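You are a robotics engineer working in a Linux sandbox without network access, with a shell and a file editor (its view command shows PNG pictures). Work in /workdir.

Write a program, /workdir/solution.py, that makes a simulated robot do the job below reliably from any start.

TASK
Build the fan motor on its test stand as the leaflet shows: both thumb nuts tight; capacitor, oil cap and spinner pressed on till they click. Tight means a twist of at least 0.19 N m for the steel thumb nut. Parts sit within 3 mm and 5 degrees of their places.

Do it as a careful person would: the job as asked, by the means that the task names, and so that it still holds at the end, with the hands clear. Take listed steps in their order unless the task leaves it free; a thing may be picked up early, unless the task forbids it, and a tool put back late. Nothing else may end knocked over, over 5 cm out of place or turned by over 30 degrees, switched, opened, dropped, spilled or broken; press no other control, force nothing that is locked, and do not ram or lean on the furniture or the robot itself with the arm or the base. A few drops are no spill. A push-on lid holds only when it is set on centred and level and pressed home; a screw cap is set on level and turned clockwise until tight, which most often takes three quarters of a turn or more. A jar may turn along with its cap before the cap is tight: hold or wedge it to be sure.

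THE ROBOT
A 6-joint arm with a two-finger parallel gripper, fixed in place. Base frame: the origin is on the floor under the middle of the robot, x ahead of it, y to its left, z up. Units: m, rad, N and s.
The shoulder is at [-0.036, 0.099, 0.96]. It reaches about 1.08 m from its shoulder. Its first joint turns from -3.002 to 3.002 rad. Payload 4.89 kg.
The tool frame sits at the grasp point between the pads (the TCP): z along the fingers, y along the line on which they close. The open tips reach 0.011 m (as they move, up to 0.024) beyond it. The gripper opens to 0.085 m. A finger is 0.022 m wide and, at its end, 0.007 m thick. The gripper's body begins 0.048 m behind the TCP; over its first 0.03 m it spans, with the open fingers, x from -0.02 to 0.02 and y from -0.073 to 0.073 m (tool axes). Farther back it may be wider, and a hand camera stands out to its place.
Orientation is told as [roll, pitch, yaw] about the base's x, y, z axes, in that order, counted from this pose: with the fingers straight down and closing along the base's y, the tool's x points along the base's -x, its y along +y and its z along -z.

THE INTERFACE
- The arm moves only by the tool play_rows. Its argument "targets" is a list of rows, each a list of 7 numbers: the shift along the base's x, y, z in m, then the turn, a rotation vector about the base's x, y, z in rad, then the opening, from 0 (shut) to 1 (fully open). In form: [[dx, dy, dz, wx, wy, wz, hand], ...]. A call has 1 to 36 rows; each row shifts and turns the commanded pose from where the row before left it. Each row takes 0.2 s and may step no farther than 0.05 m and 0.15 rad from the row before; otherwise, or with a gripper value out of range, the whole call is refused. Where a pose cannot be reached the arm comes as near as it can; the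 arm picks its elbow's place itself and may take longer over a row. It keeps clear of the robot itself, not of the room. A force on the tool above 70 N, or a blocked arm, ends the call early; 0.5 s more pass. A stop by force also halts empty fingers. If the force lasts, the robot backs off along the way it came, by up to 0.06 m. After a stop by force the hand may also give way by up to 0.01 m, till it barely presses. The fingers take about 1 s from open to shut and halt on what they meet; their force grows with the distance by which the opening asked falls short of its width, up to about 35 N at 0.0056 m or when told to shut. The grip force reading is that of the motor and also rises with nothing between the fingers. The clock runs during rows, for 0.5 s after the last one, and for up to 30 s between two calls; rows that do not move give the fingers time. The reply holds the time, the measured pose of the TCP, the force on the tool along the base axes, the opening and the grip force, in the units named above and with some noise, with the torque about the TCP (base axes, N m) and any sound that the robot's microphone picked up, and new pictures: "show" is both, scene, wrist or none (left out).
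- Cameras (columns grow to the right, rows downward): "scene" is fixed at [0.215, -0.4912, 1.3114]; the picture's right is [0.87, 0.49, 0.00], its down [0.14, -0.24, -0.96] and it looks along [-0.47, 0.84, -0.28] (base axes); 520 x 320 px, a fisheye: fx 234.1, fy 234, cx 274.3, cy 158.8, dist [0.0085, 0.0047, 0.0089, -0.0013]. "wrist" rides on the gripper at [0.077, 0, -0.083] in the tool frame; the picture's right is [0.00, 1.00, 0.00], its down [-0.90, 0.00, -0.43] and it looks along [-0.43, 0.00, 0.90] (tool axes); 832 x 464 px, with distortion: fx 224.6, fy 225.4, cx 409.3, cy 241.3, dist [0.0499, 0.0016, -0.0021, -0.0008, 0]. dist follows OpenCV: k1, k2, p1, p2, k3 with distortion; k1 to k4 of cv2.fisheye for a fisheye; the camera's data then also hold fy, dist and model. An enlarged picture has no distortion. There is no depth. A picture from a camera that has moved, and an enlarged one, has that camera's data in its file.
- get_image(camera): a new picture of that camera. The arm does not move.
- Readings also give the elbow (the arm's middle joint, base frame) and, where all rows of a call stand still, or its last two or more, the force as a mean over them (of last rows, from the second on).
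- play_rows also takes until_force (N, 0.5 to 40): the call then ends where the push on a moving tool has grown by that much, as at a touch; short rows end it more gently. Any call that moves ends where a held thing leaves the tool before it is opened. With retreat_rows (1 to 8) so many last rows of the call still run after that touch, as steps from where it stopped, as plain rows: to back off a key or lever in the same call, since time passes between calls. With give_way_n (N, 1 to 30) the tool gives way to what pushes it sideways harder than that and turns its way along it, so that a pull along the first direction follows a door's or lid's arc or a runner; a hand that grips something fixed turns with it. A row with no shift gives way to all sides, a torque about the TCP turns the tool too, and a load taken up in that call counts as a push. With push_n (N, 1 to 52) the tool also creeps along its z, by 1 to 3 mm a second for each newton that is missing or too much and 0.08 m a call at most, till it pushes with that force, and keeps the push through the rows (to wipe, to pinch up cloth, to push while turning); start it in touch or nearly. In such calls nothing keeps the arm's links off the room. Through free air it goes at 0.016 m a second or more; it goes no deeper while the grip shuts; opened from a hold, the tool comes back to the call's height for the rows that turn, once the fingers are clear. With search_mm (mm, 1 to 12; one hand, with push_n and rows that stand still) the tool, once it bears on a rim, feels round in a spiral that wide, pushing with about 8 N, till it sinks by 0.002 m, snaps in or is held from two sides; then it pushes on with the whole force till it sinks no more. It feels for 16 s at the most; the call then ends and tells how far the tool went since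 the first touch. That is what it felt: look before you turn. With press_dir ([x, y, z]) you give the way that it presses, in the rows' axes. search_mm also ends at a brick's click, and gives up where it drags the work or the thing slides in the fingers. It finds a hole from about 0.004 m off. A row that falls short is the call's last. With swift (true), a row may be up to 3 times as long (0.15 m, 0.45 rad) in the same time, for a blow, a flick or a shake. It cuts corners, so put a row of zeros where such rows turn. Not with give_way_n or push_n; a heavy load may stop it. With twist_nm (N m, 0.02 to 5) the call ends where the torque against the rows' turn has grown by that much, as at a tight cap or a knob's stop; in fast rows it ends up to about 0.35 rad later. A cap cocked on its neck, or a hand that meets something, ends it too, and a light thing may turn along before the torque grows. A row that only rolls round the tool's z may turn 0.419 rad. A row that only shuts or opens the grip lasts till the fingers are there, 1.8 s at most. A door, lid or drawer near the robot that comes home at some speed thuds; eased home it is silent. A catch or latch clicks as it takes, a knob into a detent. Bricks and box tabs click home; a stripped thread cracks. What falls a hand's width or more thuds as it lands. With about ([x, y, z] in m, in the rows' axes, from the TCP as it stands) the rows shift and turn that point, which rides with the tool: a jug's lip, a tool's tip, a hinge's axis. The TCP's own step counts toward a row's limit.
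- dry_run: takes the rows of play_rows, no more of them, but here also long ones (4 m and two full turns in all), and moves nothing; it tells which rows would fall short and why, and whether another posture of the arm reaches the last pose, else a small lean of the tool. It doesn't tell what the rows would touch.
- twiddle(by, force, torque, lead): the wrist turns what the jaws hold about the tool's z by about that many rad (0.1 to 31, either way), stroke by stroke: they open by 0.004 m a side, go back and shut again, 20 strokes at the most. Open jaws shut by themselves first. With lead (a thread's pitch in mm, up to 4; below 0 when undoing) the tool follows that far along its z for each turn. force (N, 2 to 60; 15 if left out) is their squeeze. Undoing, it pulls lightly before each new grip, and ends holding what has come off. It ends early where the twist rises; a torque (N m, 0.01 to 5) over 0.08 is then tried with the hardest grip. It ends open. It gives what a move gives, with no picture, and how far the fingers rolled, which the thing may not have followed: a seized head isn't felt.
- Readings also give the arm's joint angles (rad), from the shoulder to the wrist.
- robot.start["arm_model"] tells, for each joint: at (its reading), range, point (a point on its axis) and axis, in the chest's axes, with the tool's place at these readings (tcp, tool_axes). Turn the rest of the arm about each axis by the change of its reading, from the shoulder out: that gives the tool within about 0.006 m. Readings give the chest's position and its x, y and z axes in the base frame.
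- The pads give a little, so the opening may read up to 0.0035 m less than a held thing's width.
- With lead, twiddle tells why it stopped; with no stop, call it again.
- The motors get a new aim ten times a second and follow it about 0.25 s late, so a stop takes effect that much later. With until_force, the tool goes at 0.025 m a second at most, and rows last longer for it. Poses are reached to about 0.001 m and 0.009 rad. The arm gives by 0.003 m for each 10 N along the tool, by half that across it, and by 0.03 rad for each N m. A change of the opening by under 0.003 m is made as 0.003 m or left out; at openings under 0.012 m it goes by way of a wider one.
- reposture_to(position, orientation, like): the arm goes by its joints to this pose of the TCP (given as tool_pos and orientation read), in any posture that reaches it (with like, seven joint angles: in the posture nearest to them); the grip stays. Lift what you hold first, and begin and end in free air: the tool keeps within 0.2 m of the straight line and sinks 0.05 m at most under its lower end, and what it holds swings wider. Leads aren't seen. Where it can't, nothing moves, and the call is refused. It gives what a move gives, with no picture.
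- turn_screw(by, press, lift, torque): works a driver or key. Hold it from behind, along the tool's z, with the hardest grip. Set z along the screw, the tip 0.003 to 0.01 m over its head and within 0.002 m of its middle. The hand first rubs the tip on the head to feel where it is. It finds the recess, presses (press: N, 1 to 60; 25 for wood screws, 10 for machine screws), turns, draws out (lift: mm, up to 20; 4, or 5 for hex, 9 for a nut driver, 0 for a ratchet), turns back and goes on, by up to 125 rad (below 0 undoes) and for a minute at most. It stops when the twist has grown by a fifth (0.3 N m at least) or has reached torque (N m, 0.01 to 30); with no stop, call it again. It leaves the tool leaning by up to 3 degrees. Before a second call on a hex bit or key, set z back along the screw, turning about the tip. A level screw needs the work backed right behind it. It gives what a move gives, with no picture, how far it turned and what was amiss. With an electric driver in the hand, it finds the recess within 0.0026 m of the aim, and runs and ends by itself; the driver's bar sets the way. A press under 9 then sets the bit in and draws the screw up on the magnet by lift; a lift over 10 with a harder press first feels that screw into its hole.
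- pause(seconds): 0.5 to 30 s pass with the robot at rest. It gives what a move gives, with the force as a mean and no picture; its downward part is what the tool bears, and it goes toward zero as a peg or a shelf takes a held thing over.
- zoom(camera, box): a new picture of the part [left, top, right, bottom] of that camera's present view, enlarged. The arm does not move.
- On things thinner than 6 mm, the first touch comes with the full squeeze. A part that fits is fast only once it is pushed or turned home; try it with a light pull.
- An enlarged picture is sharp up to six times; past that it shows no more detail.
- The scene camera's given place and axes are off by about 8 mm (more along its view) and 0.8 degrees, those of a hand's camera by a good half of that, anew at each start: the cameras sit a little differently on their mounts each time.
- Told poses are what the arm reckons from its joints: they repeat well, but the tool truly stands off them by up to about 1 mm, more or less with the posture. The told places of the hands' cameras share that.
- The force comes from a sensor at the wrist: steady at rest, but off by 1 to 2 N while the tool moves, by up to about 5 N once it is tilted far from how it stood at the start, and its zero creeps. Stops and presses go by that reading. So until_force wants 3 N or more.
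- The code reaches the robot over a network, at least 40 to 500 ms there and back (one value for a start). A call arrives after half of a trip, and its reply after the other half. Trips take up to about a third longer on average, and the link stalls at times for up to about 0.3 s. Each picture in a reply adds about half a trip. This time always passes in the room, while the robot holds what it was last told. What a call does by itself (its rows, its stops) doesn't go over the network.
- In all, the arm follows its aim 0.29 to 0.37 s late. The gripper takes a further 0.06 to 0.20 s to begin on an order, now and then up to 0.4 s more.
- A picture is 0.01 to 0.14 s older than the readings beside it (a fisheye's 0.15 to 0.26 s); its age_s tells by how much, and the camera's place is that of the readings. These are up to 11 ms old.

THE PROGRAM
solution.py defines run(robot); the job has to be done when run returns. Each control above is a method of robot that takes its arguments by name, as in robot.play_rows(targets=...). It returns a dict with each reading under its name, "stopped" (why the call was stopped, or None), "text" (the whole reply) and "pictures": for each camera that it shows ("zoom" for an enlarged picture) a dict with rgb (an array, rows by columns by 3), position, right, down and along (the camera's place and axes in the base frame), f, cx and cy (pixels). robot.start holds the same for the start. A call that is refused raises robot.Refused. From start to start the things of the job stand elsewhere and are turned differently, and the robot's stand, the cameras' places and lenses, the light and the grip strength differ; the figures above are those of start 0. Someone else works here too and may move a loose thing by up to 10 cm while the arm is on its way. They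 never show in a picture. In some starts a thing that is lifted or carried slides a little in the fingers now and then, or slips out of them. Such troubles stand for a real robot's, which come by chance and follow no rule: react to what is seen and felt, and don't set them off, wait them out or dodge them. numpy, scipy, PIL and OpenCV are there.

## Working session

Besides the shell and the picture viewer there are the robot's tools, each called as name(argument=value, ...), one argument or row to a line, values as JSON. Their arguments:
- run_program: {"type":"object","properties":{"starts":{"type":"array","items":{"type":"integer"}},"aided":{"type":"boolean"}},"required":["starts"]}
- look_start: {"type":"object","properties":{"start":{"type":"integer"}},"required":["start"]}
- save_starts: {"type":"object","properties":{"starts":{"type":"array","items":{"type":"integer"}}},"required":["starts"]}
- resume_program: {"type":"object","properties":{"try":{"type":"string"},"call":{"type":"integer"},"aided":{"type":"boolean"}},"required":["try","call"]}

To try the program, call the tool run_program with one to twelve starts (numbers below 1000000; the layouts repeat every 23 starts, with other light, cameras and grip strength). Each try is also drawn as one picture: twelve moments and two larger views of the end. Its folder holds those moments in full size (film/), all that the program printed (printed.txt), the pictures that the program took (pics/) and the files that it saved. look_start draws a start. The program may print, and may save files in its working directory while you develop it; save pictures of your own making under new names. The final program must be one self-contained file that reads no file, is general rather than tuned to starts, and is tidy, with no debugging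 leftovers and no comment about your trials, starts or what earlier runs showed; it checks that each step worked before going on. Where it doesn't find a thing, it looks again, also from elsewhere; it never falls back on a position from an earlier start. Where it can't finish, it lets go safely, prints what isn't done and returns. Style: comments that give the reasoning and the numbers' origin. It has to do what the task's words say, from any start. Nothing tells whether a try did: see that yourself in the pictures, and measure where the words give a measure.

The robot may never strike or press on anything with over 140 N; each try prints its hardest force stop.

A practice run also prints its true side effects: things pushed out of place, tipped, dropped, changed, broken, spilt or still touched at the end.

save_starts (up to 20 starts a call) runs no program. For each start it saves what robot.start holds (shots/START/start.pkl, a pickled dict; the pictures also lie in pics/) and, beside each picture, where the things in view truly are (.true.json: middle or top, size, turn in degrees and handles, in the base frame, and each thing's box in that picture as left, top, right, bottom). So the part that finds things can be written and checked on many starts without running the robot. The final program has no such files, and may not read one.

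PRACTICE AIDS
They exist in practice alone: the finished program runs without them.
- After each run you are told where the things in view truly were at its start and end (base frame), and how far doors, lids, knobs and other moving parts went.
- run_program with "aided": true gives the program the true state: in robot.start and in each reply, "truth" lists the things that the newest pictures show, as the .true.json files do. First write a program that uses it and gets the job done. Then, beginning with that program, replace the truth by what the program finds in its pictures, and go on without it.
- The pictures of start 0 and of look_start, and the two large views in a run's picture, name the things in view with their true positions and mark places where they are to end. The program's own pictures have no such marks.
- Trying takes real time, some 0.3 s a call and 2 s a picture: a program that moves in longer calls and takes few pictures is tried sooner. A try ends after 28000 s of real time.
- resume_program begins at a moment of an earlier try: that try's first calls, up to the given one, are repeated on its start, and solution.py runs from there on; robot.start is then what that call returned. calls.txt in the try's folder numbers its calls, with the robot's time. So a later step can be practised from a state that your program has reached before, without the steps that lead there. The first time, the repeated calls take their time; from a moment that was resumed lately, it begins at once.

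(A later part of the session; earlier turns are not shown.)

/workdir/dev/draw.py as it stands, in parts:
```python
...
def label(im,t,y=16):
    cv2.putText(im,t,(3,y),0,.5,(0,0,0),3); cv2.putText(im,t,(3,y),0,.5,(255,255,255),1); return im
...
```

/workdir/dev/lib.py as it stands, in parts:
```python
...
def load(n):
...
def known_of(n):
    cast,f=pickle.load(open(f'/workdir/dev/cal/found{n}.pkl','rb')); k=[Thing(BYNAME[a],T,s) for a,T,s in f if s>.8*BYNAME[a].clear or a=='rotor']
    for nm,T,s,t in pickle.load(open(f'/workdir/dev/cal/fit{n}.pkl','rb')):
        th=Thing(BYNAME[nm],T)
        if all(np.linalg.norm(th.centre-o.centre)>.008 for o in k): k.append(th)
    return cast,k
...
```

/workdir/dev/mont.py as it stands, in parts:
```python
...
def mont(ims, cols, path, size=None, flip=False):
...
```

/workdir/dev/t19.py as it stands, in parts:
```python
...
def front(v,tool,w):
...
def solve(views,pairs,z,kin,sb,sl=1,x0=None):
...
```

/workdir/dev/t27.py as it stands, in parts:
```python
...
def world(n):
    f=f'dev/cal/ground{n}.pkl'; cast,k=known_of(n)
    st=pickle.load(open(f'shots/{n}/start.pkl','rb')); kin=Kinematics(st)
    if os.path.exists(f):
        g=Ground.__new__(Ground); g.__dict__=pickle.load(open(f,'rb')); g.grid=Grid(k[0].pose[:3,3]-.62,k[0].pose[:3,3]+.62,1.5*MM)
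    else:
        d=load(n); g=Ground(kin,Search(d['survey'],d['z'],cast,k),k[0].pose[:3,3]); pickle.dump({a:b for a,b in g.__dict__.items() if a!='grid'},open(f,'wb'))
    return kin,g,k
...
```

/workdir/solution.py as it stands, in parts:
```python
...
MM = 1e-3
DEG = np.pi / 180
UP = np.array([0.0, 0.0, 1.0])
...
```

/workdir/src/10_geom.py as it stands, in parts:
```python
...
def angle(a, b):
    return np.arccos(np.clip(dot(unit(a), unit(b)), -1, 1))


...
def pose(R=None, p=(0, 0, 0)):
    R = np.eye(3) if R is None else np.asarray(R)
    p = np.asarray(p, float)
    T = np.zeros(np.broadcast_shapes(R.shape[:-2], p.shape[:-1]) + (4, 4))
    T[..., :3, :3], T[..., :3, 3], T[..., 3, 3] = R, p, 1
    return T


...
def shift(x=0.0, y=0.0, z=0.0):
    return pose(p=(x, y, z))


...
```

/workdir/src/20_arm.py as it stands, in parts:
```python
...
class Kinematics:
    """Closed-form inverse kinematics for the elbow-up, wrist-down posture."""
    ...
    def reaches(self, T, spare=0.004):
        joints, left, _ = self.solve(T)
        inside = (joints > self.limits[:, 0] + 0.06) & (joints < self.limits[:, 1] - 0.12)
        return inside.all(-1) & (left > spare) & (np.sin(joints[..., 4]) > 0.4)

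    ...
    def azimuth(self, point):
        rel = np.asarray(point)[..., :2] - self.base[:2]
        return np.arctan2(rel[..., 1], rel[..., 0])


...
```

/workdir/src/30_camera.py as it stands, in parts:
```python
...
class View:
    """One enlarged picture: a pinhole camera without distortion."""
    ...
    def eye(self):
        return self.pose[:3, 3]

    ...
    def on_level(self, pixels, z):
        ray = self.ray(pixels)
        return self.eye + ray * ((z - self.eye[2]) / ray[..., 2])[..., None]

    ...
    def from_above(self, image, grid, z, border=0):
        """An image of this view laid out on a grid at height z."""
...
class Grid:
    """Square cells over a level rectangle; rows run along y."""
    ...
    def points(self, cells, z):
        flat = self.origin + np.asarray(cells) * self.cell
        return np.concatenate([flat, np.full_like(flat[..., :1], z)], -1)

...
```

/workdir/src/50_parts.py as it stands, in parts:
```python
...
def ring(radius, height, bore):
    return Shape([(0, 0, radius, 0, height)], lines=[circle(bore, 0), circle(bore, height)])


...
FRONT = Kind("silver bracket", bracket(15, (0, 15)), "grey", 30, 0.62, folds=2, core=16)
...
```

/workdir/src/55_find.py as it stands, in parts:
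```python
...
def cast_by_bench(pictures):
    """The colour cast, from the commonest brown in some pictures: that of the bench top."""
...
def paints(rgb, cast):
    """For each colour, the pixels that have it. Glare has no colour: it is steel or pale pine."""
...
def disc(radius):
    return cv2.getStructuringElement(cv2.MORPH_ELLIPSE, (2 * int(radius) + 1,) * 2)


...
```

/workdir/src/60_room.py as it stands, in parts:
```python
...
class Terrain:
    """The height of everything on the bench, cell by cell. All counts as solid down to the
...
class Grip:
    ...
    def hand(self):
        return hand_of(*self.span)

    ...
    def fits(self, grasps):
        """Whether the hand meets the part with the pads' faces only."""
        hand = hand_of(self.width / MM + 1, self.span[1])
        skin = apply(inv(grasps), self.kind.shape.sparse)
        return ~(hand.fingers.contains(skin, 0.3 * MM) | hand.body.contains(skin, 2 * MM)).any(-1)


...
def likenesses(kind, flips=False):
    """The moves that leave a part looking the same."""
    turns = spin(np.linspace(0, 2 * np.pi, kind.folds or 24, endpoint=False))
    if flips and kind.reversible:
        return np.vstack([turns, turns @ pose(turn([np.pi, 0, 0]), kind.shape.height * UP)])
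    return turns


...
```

View /workdir/pics/v.png

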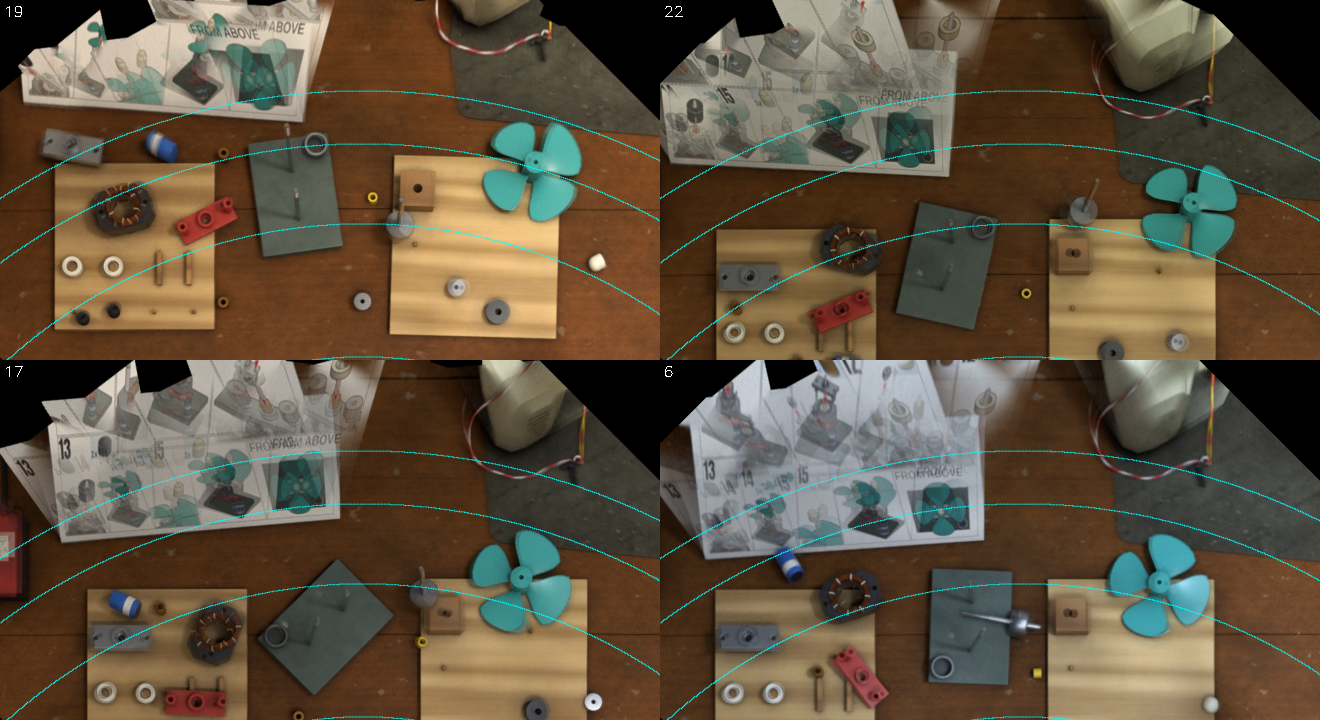

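```bash
cd /workdir && export OMP_NUM_THREADS=1 OPENBLAS_NUM_THREADS=1 && python - <<'EOF'
import sys; sys.path.insert(0,'/workdir/dev')
from t27 import *
kin,g,k=world(19); th=[t for t in k if t.kind is FRONT][0]; ter=Terrain(kin,g,[t for t in k if t.kind.fixed])
for grip in GRIPS:
    if grip.kind is not FRONT: continue
    G,c=grip.grasps; P=((th.pose@likenesses(FRONT))[:,None]@G).reshape(-1,4,4); GG=np.tile(G,(2,1,1))
    lean=angle(P[:,:3,2],-UP); j,left,_=kin.solve(shift(z=.035)@P); r=kin.reaches(shift(z=.035)@P)&(lean<1.25)
    print(grip.width,len(P),(left>0.004).sum(),r.sum())
    if r.any():
        room=ter.room(P[r],grip.hand.lots); f=grip.fits(GG[r]); print(' room',(room>0).sum(),'fits',f.sum(),((room>0)&f).sum(), np.unique((lean[r]/DEG).round()),[ (ter.room(P[r],[l])>0).sum() for l in grip.hand.lots])
    for L in (25,32,40,48,55,62):
        s=abs(lean/DEG-L)<1
        if s.any(): i=np.flatnonzero(s)[left[s].argmax()]; print('   ',L,left[i].round(3),j[i].round(2))
EOF
```

```text
0.036000000000000004 10118 1504 1344
 room 62 fits 1344 62 [40. 48. 55. 62. 68.] [np.int64(62), np.int64(62), np.int64(213)]
    25 -0.019 [ 0.98  1.48  0.    1.63  1.16 -1.2 ]
    32 -0.004 [ 0.95  1.49  0.    1.68  1.04 -1.21]
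    40 0.01 [ 0.91  1.37  0.32  1.91  0.9  -1.22]
    48 0.021 [0.88 1.34 0.46 2.07 0.77 1.93]
    55 0.028 [ 0.86  1.35  0.52  2.18  0.65 -1.19]
    62 0.03 [ 0.84  1.39  0.54  2.3   0.53 -1.15]
0.024 11992 1688 1367
 room 602 fits 0 0 [25. 32. 40. 48. 55. 62. 68.] [np.int64(710), np.int64(687), np.int64(814)]
    25 0.026 [1.05 1.25 0.51 2.18 1.42 2.81]
    32 0.05 [1.04 1.19 0.71 2.42 1.37 2.82]
    40 0.073 [ 1.03  1.17  0.85  2.68  1.32 -0.31]
    48 0.088 [1.02 1.18 0.94 2.91 1.27 2.86]
    55 0.095 [1.01 1.2  0.98 3.1  1.23 2.89]
    62 0.095 [1.   1.26 0.98 3.27 1.2  2.93]
0.012 23944 3948 0
```

```bash
cd /workdir && ls runs | tail -12; ls runs/013_start0 runs/013_start0/pics | head -24; grep -v "^[0-9 ]" runs/013_start0/printed.txt | cut -c1-260 | grep -v conv | tail -32; head -c 900 runs/013_start0/calls.txt; df -h /workdir | tail -1
```

```text
011_start21
011_start22
012_start0
013_start0
014_start0
014_start8
015_start0
016_start0
016_start4
016_start7
017_start0
018_start0
runs/013_start0:
calls.txt
film
film.png
log.pkl
pics
printed.txt
solution.py

runs/013_start0/pics:
337_zoom.json
337_zoom.png
342_zoom.json
342_zoom.png
516_zoom.json
516_zoom.png
521_zoom.json
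521_zoom.png
527_zoom.json
527_zoom.png
531_zoom.json
531_zoom.png
536_zoom.json
536_zoom.png
thumb nut gripped t752 [ 0.19  0.79 -0.03] F [ 0.2 -1.4  0. ] w19.2 ff0 ['mean force: [0.15, -1.41, -0.03]']
bearing gripped t1173 [ 0.12 -0.03  0.39] F [-0.3 -0.2  0.5] w15.6 ff35 ['mean force: [-0.06, -0.15, 0.43]']
felt ring gripped t1200 [ 0.18 -0.24  0.79] F [ 0.2 -0.5  1. ] w25.6 ff9 ['mean force: [0.46, -0.86, 1.5]']
oil cap gripped t1237 [-0.51 -0.45 -0.31] F [-0.4 -0.1  0.9] w33.6 ff27 ['mean force: [-0.43, -0.27, 0.87]']
fan blade gripped t1273 [0.84 0.04 0.01] F [-0.6 -0.6  0.8] w30.0 ff33 ['mean force: [-0.58, -0.65, 0.76]']
spinner gripped t1307 [-0.16  0.39  0.3 ] F [ 0.3 -0.4  1. ] w22.1 ff34 ['mean force: [0.08, -0.42, 0.62]']
1 5.0 s play_rows
2 7.4 s play_rows
3 9.2 s play_rows
4 11.3 s play_rows
5 11.6 s zoom
6 14.8 s play_rows
7 16.1 s play_rows
8 16.4 s zoom
9 19.3 s play_rows
10 40.8 s play_rows
11 42.1 s play_rows
12 59.7 s play_rows
13 60.9 s play_rows
14 62.8 s play_rows
15 64.3 s play_rows
16 64.6 s zoom
17 68.3 s play_rows
18 70.8 s play_rows
19 72.7 s play_rows
20 75.4 s play_rows
21 75.7 s zoom
22 78.4 s play_rows
23 79.8 s play_rows
24 80.0 s zoom
25 81.7 s play_rows
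26 94.6 s play_rows
27 96.6 s play_rows
28 101.8 s play_rows
29 103.1 s play_rows
30 104.9 s play_rows
31 106.4 s play_rows
32 106.7 s zoom
33 110.6 s play_rows
34 113.0 s play_rows
35 115.5 s play_rows
36 117.8 s play_rows
37 118.1 s zoom
38 121.0 s play_rows
39 122.3 s play_rows
40 122.5 s zoom
41 124.3 s play_rows
42 128.6 s play_rows
43 129.9 s play_rows
44 137.2 s play_rows
45 138.5 s play_rows
46 140.2 s play_rows
47 141.8 s pl/dev/vda        252G  3.1G   79G   4% /
```

```bash
cd /workdir && export OMP_NUM_THREADS=1 OPENBLAS_NUM_THREADS=1 && cat > dev/t28.py <<'EOF'
from draw import *
ims=[]
for n in range(23):
    d=load(n); l=d['log'][0]; p=dict(l['pic']); st=d['start']; kin=Kinematics(st)
    K=np.array([[p['f'],0,p['cx']],[0,p['fy'],p['cy']],[0,0,1]]); K2=K.copy(); K2[0,0]=K2[1,1]=p['f']*1.1
    p['rgb']=cv2.undistort(p['rgb'],K,p['dist'],None,K2); p['f']=K2[0,0]; v=View(p,l['tool'],np.eye(4))
    cast=cast_by_bench([v.rgb]); true=known_of(n)[0]
    g=Grid(kin.base-1.15,kin.base+1.15,4*MM); m=v.from_above(paints(v.rgb,cast)['pine'],g,d['z']+.009)
    P=g.points(np.argwhere(np.ones_like(m))[:,::-1],d['z']); front=(((P-v.eye)@v.pose[:3,2])>0).reshape(m.shape); m=m*front
    m2=cv2.morphologyEx(cv2.morphologyEx(m,cv2.MORPH_CLOSE,disc(2)),cv2.MORPH_OPEN,disc(8))
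    P=g.points(np.argwhere(m2)[:,::-1],d['z']); r=np.linalg.norm((P-kin.base)[:,:2],axis=1); P=P[(r<1)&(r>.45)]
    s=kin.azimuth(known_of(n)[1][0].pose[:3,3])
    print(n,(cast-true).round(2),len(P)*16e-6, (np.percentile(kin.azimuth(P)-s,[1,50,99])/DEG).round() if len(P) else None)
    im=v.from_above(v.rgb,g,d['z']+.009)*front[...,None]; im[m>0]=(0,120,0); im[m2>0]=(0,255,0); ims.append(label(np.uint8(im[260:,220:][::-1]).copy(),str(n)))
mont(ims[:20],5,'pics/v.png',size=(280,250))
EOF
python dev/t28.py
```

```text
0 [0.   0.01] 0.069376 [-29. -14.  27.]
1 [-0.   -0.01] 0.036288 [12. 21. 30.]
2 [-0.01  0.03] 0.042367999999999996 [13. 21. 30.]
3 [-0.    0.01] 0.079856 [-24. -12.  27.]
4 [0.   0.02] 0.061023999999999995 [-19.  13.  28.]
5 [-0.01  0.04] 0.084064 [-34. -14.  25.]
6 [0.01 0.03] 0.088896 [-32. -13.  32.]
7 [0.   0.03] 0.032608 [-15.  16.  25.]
8 [0.01 0.05] 0.066576 [-26. -13.  27.]
9 [0.01 0.04] 0.058303999999999995 [-29. -11.  28.]
10 [-0.    0.01] 0.042831999999999995 [ 9. 19. 28.]
11 [0.01 0.03] 0.026175999999999998 [-17.  12.  17.]
12 [-0.    0.04] 0.054751999999999995 [-15.  19.  30.]
13 [0.01 0.04] 0.036688 [12. 23. 33.]
14 [-0.   -0.01] 0.039023999999999996 [10. 20. 30.]
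15 [0.   0.01] 0.06848 [-23.  11.  26.]
16 [0.01 0.01] 0.05096 [10. 24. 43.]
17 [0.01 0.01] 0.035824 [14. 22. 32.]
18 [0.02 0.03] 0.091664 [-29.  -9.  29.]
19 [0.01 0.03] 0.077488 [-22.   8.  28.]
20 [0.01 0.03] 0.08305599999999999 [-32. -14.  30.]
21 [0.   0.01] 0.09168 [-26. -11.  28.]
22 [0.01 0.04] 0.068864 [-28. -15.  29.]
```

View /workdir/pics/v.png

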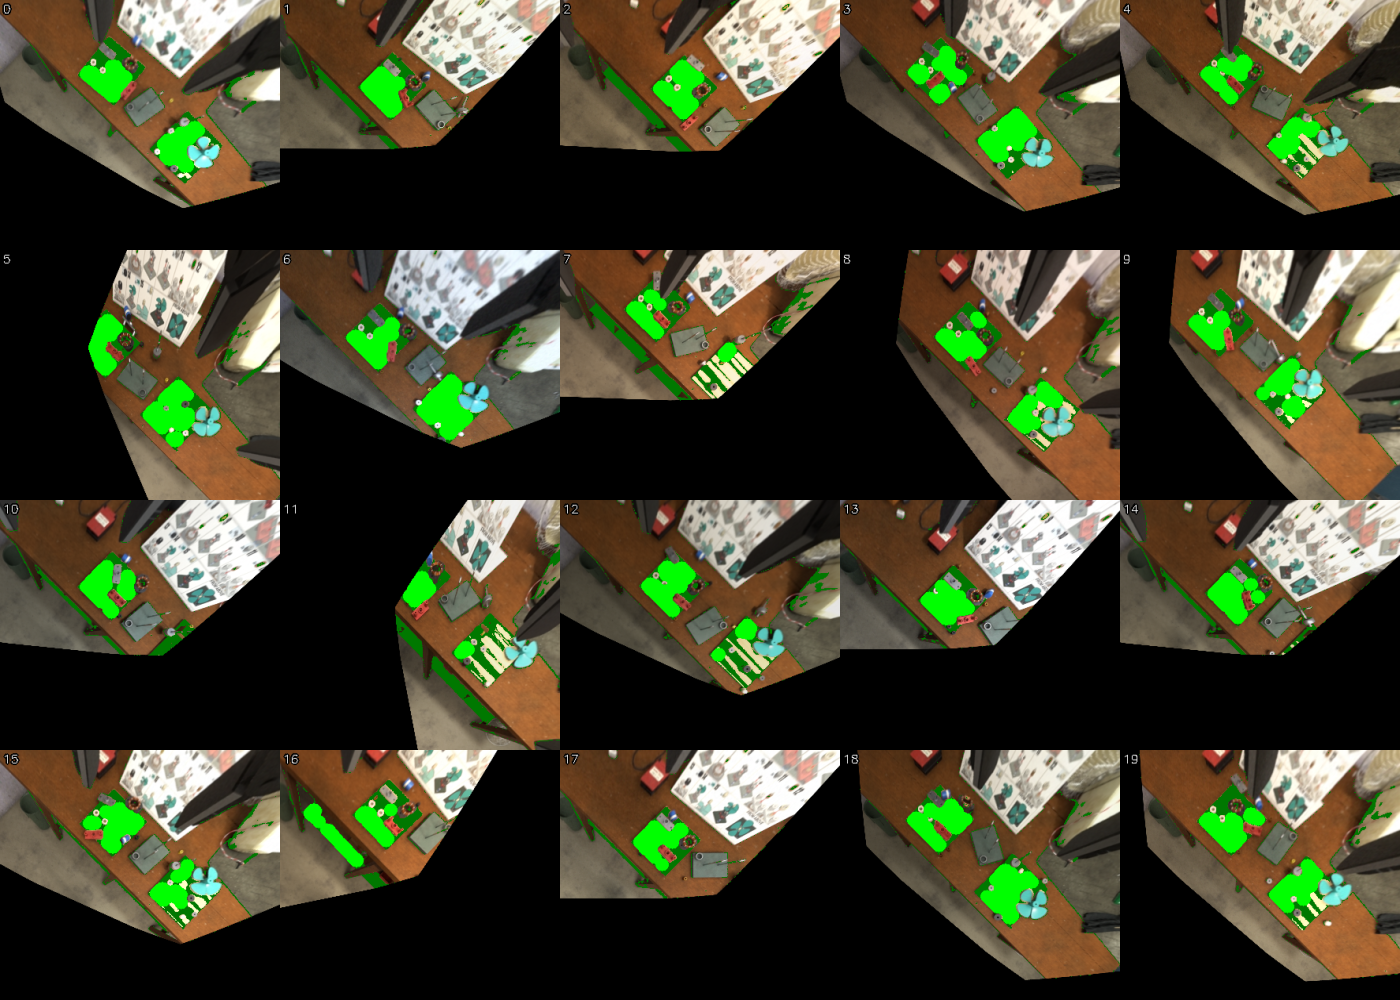

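```bash
cd /workdir && export OMP_NUM_THREADS=1 OPENBLAS_NUM_THREADS=1 && cat > dev/t28.py <<'EOF'
from draw import *
for n in range(23):
    d=load(n); l=d['log'][0]; p=dict(l['pic']); st=d['start']; kin=Kinematics(st)
    K=np.array([[p['f'],0,p['cx']],[0,p['fy'],p['cy']],[0,0,1]]); K2=K.copy(); K2[0,0]=K2[1,1]=p['f']*1.1
    p['rgb']=cv2.undistort(p['rgb'],K,p['dist'],None,K2); p['f']=K2[0,0]; v=View(p,l['tool'],np.eye(4))
    pa=paints(v.rgb,cast_by_bench([v.rgb])); mid=v.on_level(v.size/2,d['z']); g=Grid(mid-.6,mid+.6,5*MM)
    pa['dull']=np.uint8((pa['slate']|pa['grey'])&(v.rgb.max(2)<200))
    out=[]
    for key in('slate','dull'):
        sl,wd=(np.float32(v.from_above(m,g,d['z']+.013)) for m in(pa[key],pa['wood']|pa['pine']))
        inner=np.float32(disc(11)); ring=np.float32(disc(28))-np.pad(np.float32(disc(22)),6)
        sc=cv2.filter2D(sl,-1,inner/inner.sum())*cv2.filter2D(wd,-1,ring/ring.sum())
        S=known_of(n)[1][0].pose[:3,3]; P=g.points(np.argwhere(sc>-1)[:,::-1],d['z']); e=np.linalg.norm(P-S,axis=1); s=sc.ravel()
        out.append('%s: near %.2f far %.2f err %.3f'%(key,s[e<.08].max(),s[e>.15].max(),e[s.argmax()]))
    print(n,out)
EOF
python dev/t28.py; grep -h -i "heard\|left the tool\|went since" runs/01[2-8]_start0/printed.txt | cut -c1-330 | sed 's/^.*ff[0-9]* //' | sort | uniq | awk 'NR%4==0' | head -12
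```

```text
0 ['slate: near 0.87 far 0.07 err 0.015', 'dull: near 0.89 far 0.62 err 0.018']
1 ['slate: near 0.73 far 0.08 err 0.003', 'dull: near 0.73 far 0.57 err 0.003']
2 ['slate: near 0.64 far 0.05 err 0.014', 'dull: near 0.66 far 0.68 err 0.518']
3 ['slate: near 0.93 far 0.06 err 0.002', 'dull: near 0.93 far 0.50 err 0.015']
4 ['slate: near 1.00 far 0.05 err 0.010', 'dull: near 1.00 far 0.61 err 0.010']
5 ['slate: near 0.95 far 0.05 err 0.003', 'dull: near 0.98 far 0.49 err 0.012']
6 ['slate: near 0.85 far 0.06 err 0.023', 'dull: near 0.93 far 0.61 err 0.030']
7 ['slate: near 0.89 far 0.23 err 0.026', 'dull: near 0.90 far 0.53 err 0.021']
8 ['slate: near 0.90 far 0.06 err 0.009', 'dull: near 0.91 far 0.44 err 0.016']
9 ['slate: near 0.92 far 0.04 err 0.023', 'dull: near 0.94 far 0.31 err 0.020']
10 ['slate: near 0.87 far 0.09 err 0.004', 'dull: near 0.91 far 0.51 err 0.018']
11 ['slate: near 0.92 far 0.03 err 0.007', 'dull: near 0.94 far 0.51 err 0.003']
12 ['slate: near 0.92 far 0.05 err 0.012', 'dull: near 0.94 far 0.57 err 0.012']
13 ['slate: near 0.55 far 0.10 err 0.022', 'dull: near 0.58 far 0.63 err 0.660']
14 ['slate: near 0.84 far 0.05 err 0.020', 'dull: near 0.89 far 0.55 err 0.025']
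15 ['slate: near 0.85 far 0.06 err 0.002', 'dull: near 0.91 far 0.65 err 0.015']
16 ['slate: near 0.38 far 0.01 err 0.069', 'dull: near 0.41 far 0.52 err 0.554']
17 ['slate: near 0.81 far 0.06 err 0.019', 'dull: near 0.84 far 0.44 err 0.019']
18 ['slate: near 0.95 far 0.05 err 0.015', 'dull: near 0.98 far 0.47 err 0.015']
19 ['slate: near 0.83 far 0.04 err 0.011', 'dull: near 0.85 far 0.54 err 0.011']
20 ['slate: near 0.84 far 0.05 err 0.010', 'dull: near 0.89 far 0.67 err 0.027']
21 ['slate: near 0.87 far 0.06 err 0.001', 'dull: near 0.92 far 0.69 err 0.006']
22 ['slate: near 0.83 far 0.05 err 0.015', 'dull: near 0.86 far 0.74 err 0.013']
['mean force: [-0.26, -0.8, 6.46]', 'the tool went since the first touch: [0.0009, -0.0018, -0.008]', 'stopped in row 5: it sank and bears again, or is held from two sides; the commanded pose is now the measured one']
['mean force: [0.04, -0.06, 7.53]', 'the tool went since the first touch: [0.0004, 0.0019, -0.008]', 'stopped in row 5: it sank and bears again, or is held from two sides; the c']
['mean force: [0.35, 0.04, 1.9]', 'the tool went since the first touch: [0.0005, -0.0004, -0.0637]', 'stopped in row 5: it sank and bears again, or is held from two sides; the commanded pose is now the measured one']
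['mean force: [0.68, -0.46, 3.16]', 'the tool went since the first touch: [0.001, -0.0026, -0.018]', 'stopped in row 5: it sank and bears again, or is held from two sides; the commanded pose is now the measured one']
['mean force: [1.22, 2.19, 5.81]', 'the tool went since the first touch: [-0.0042, -0.0041, 0.0]']
```

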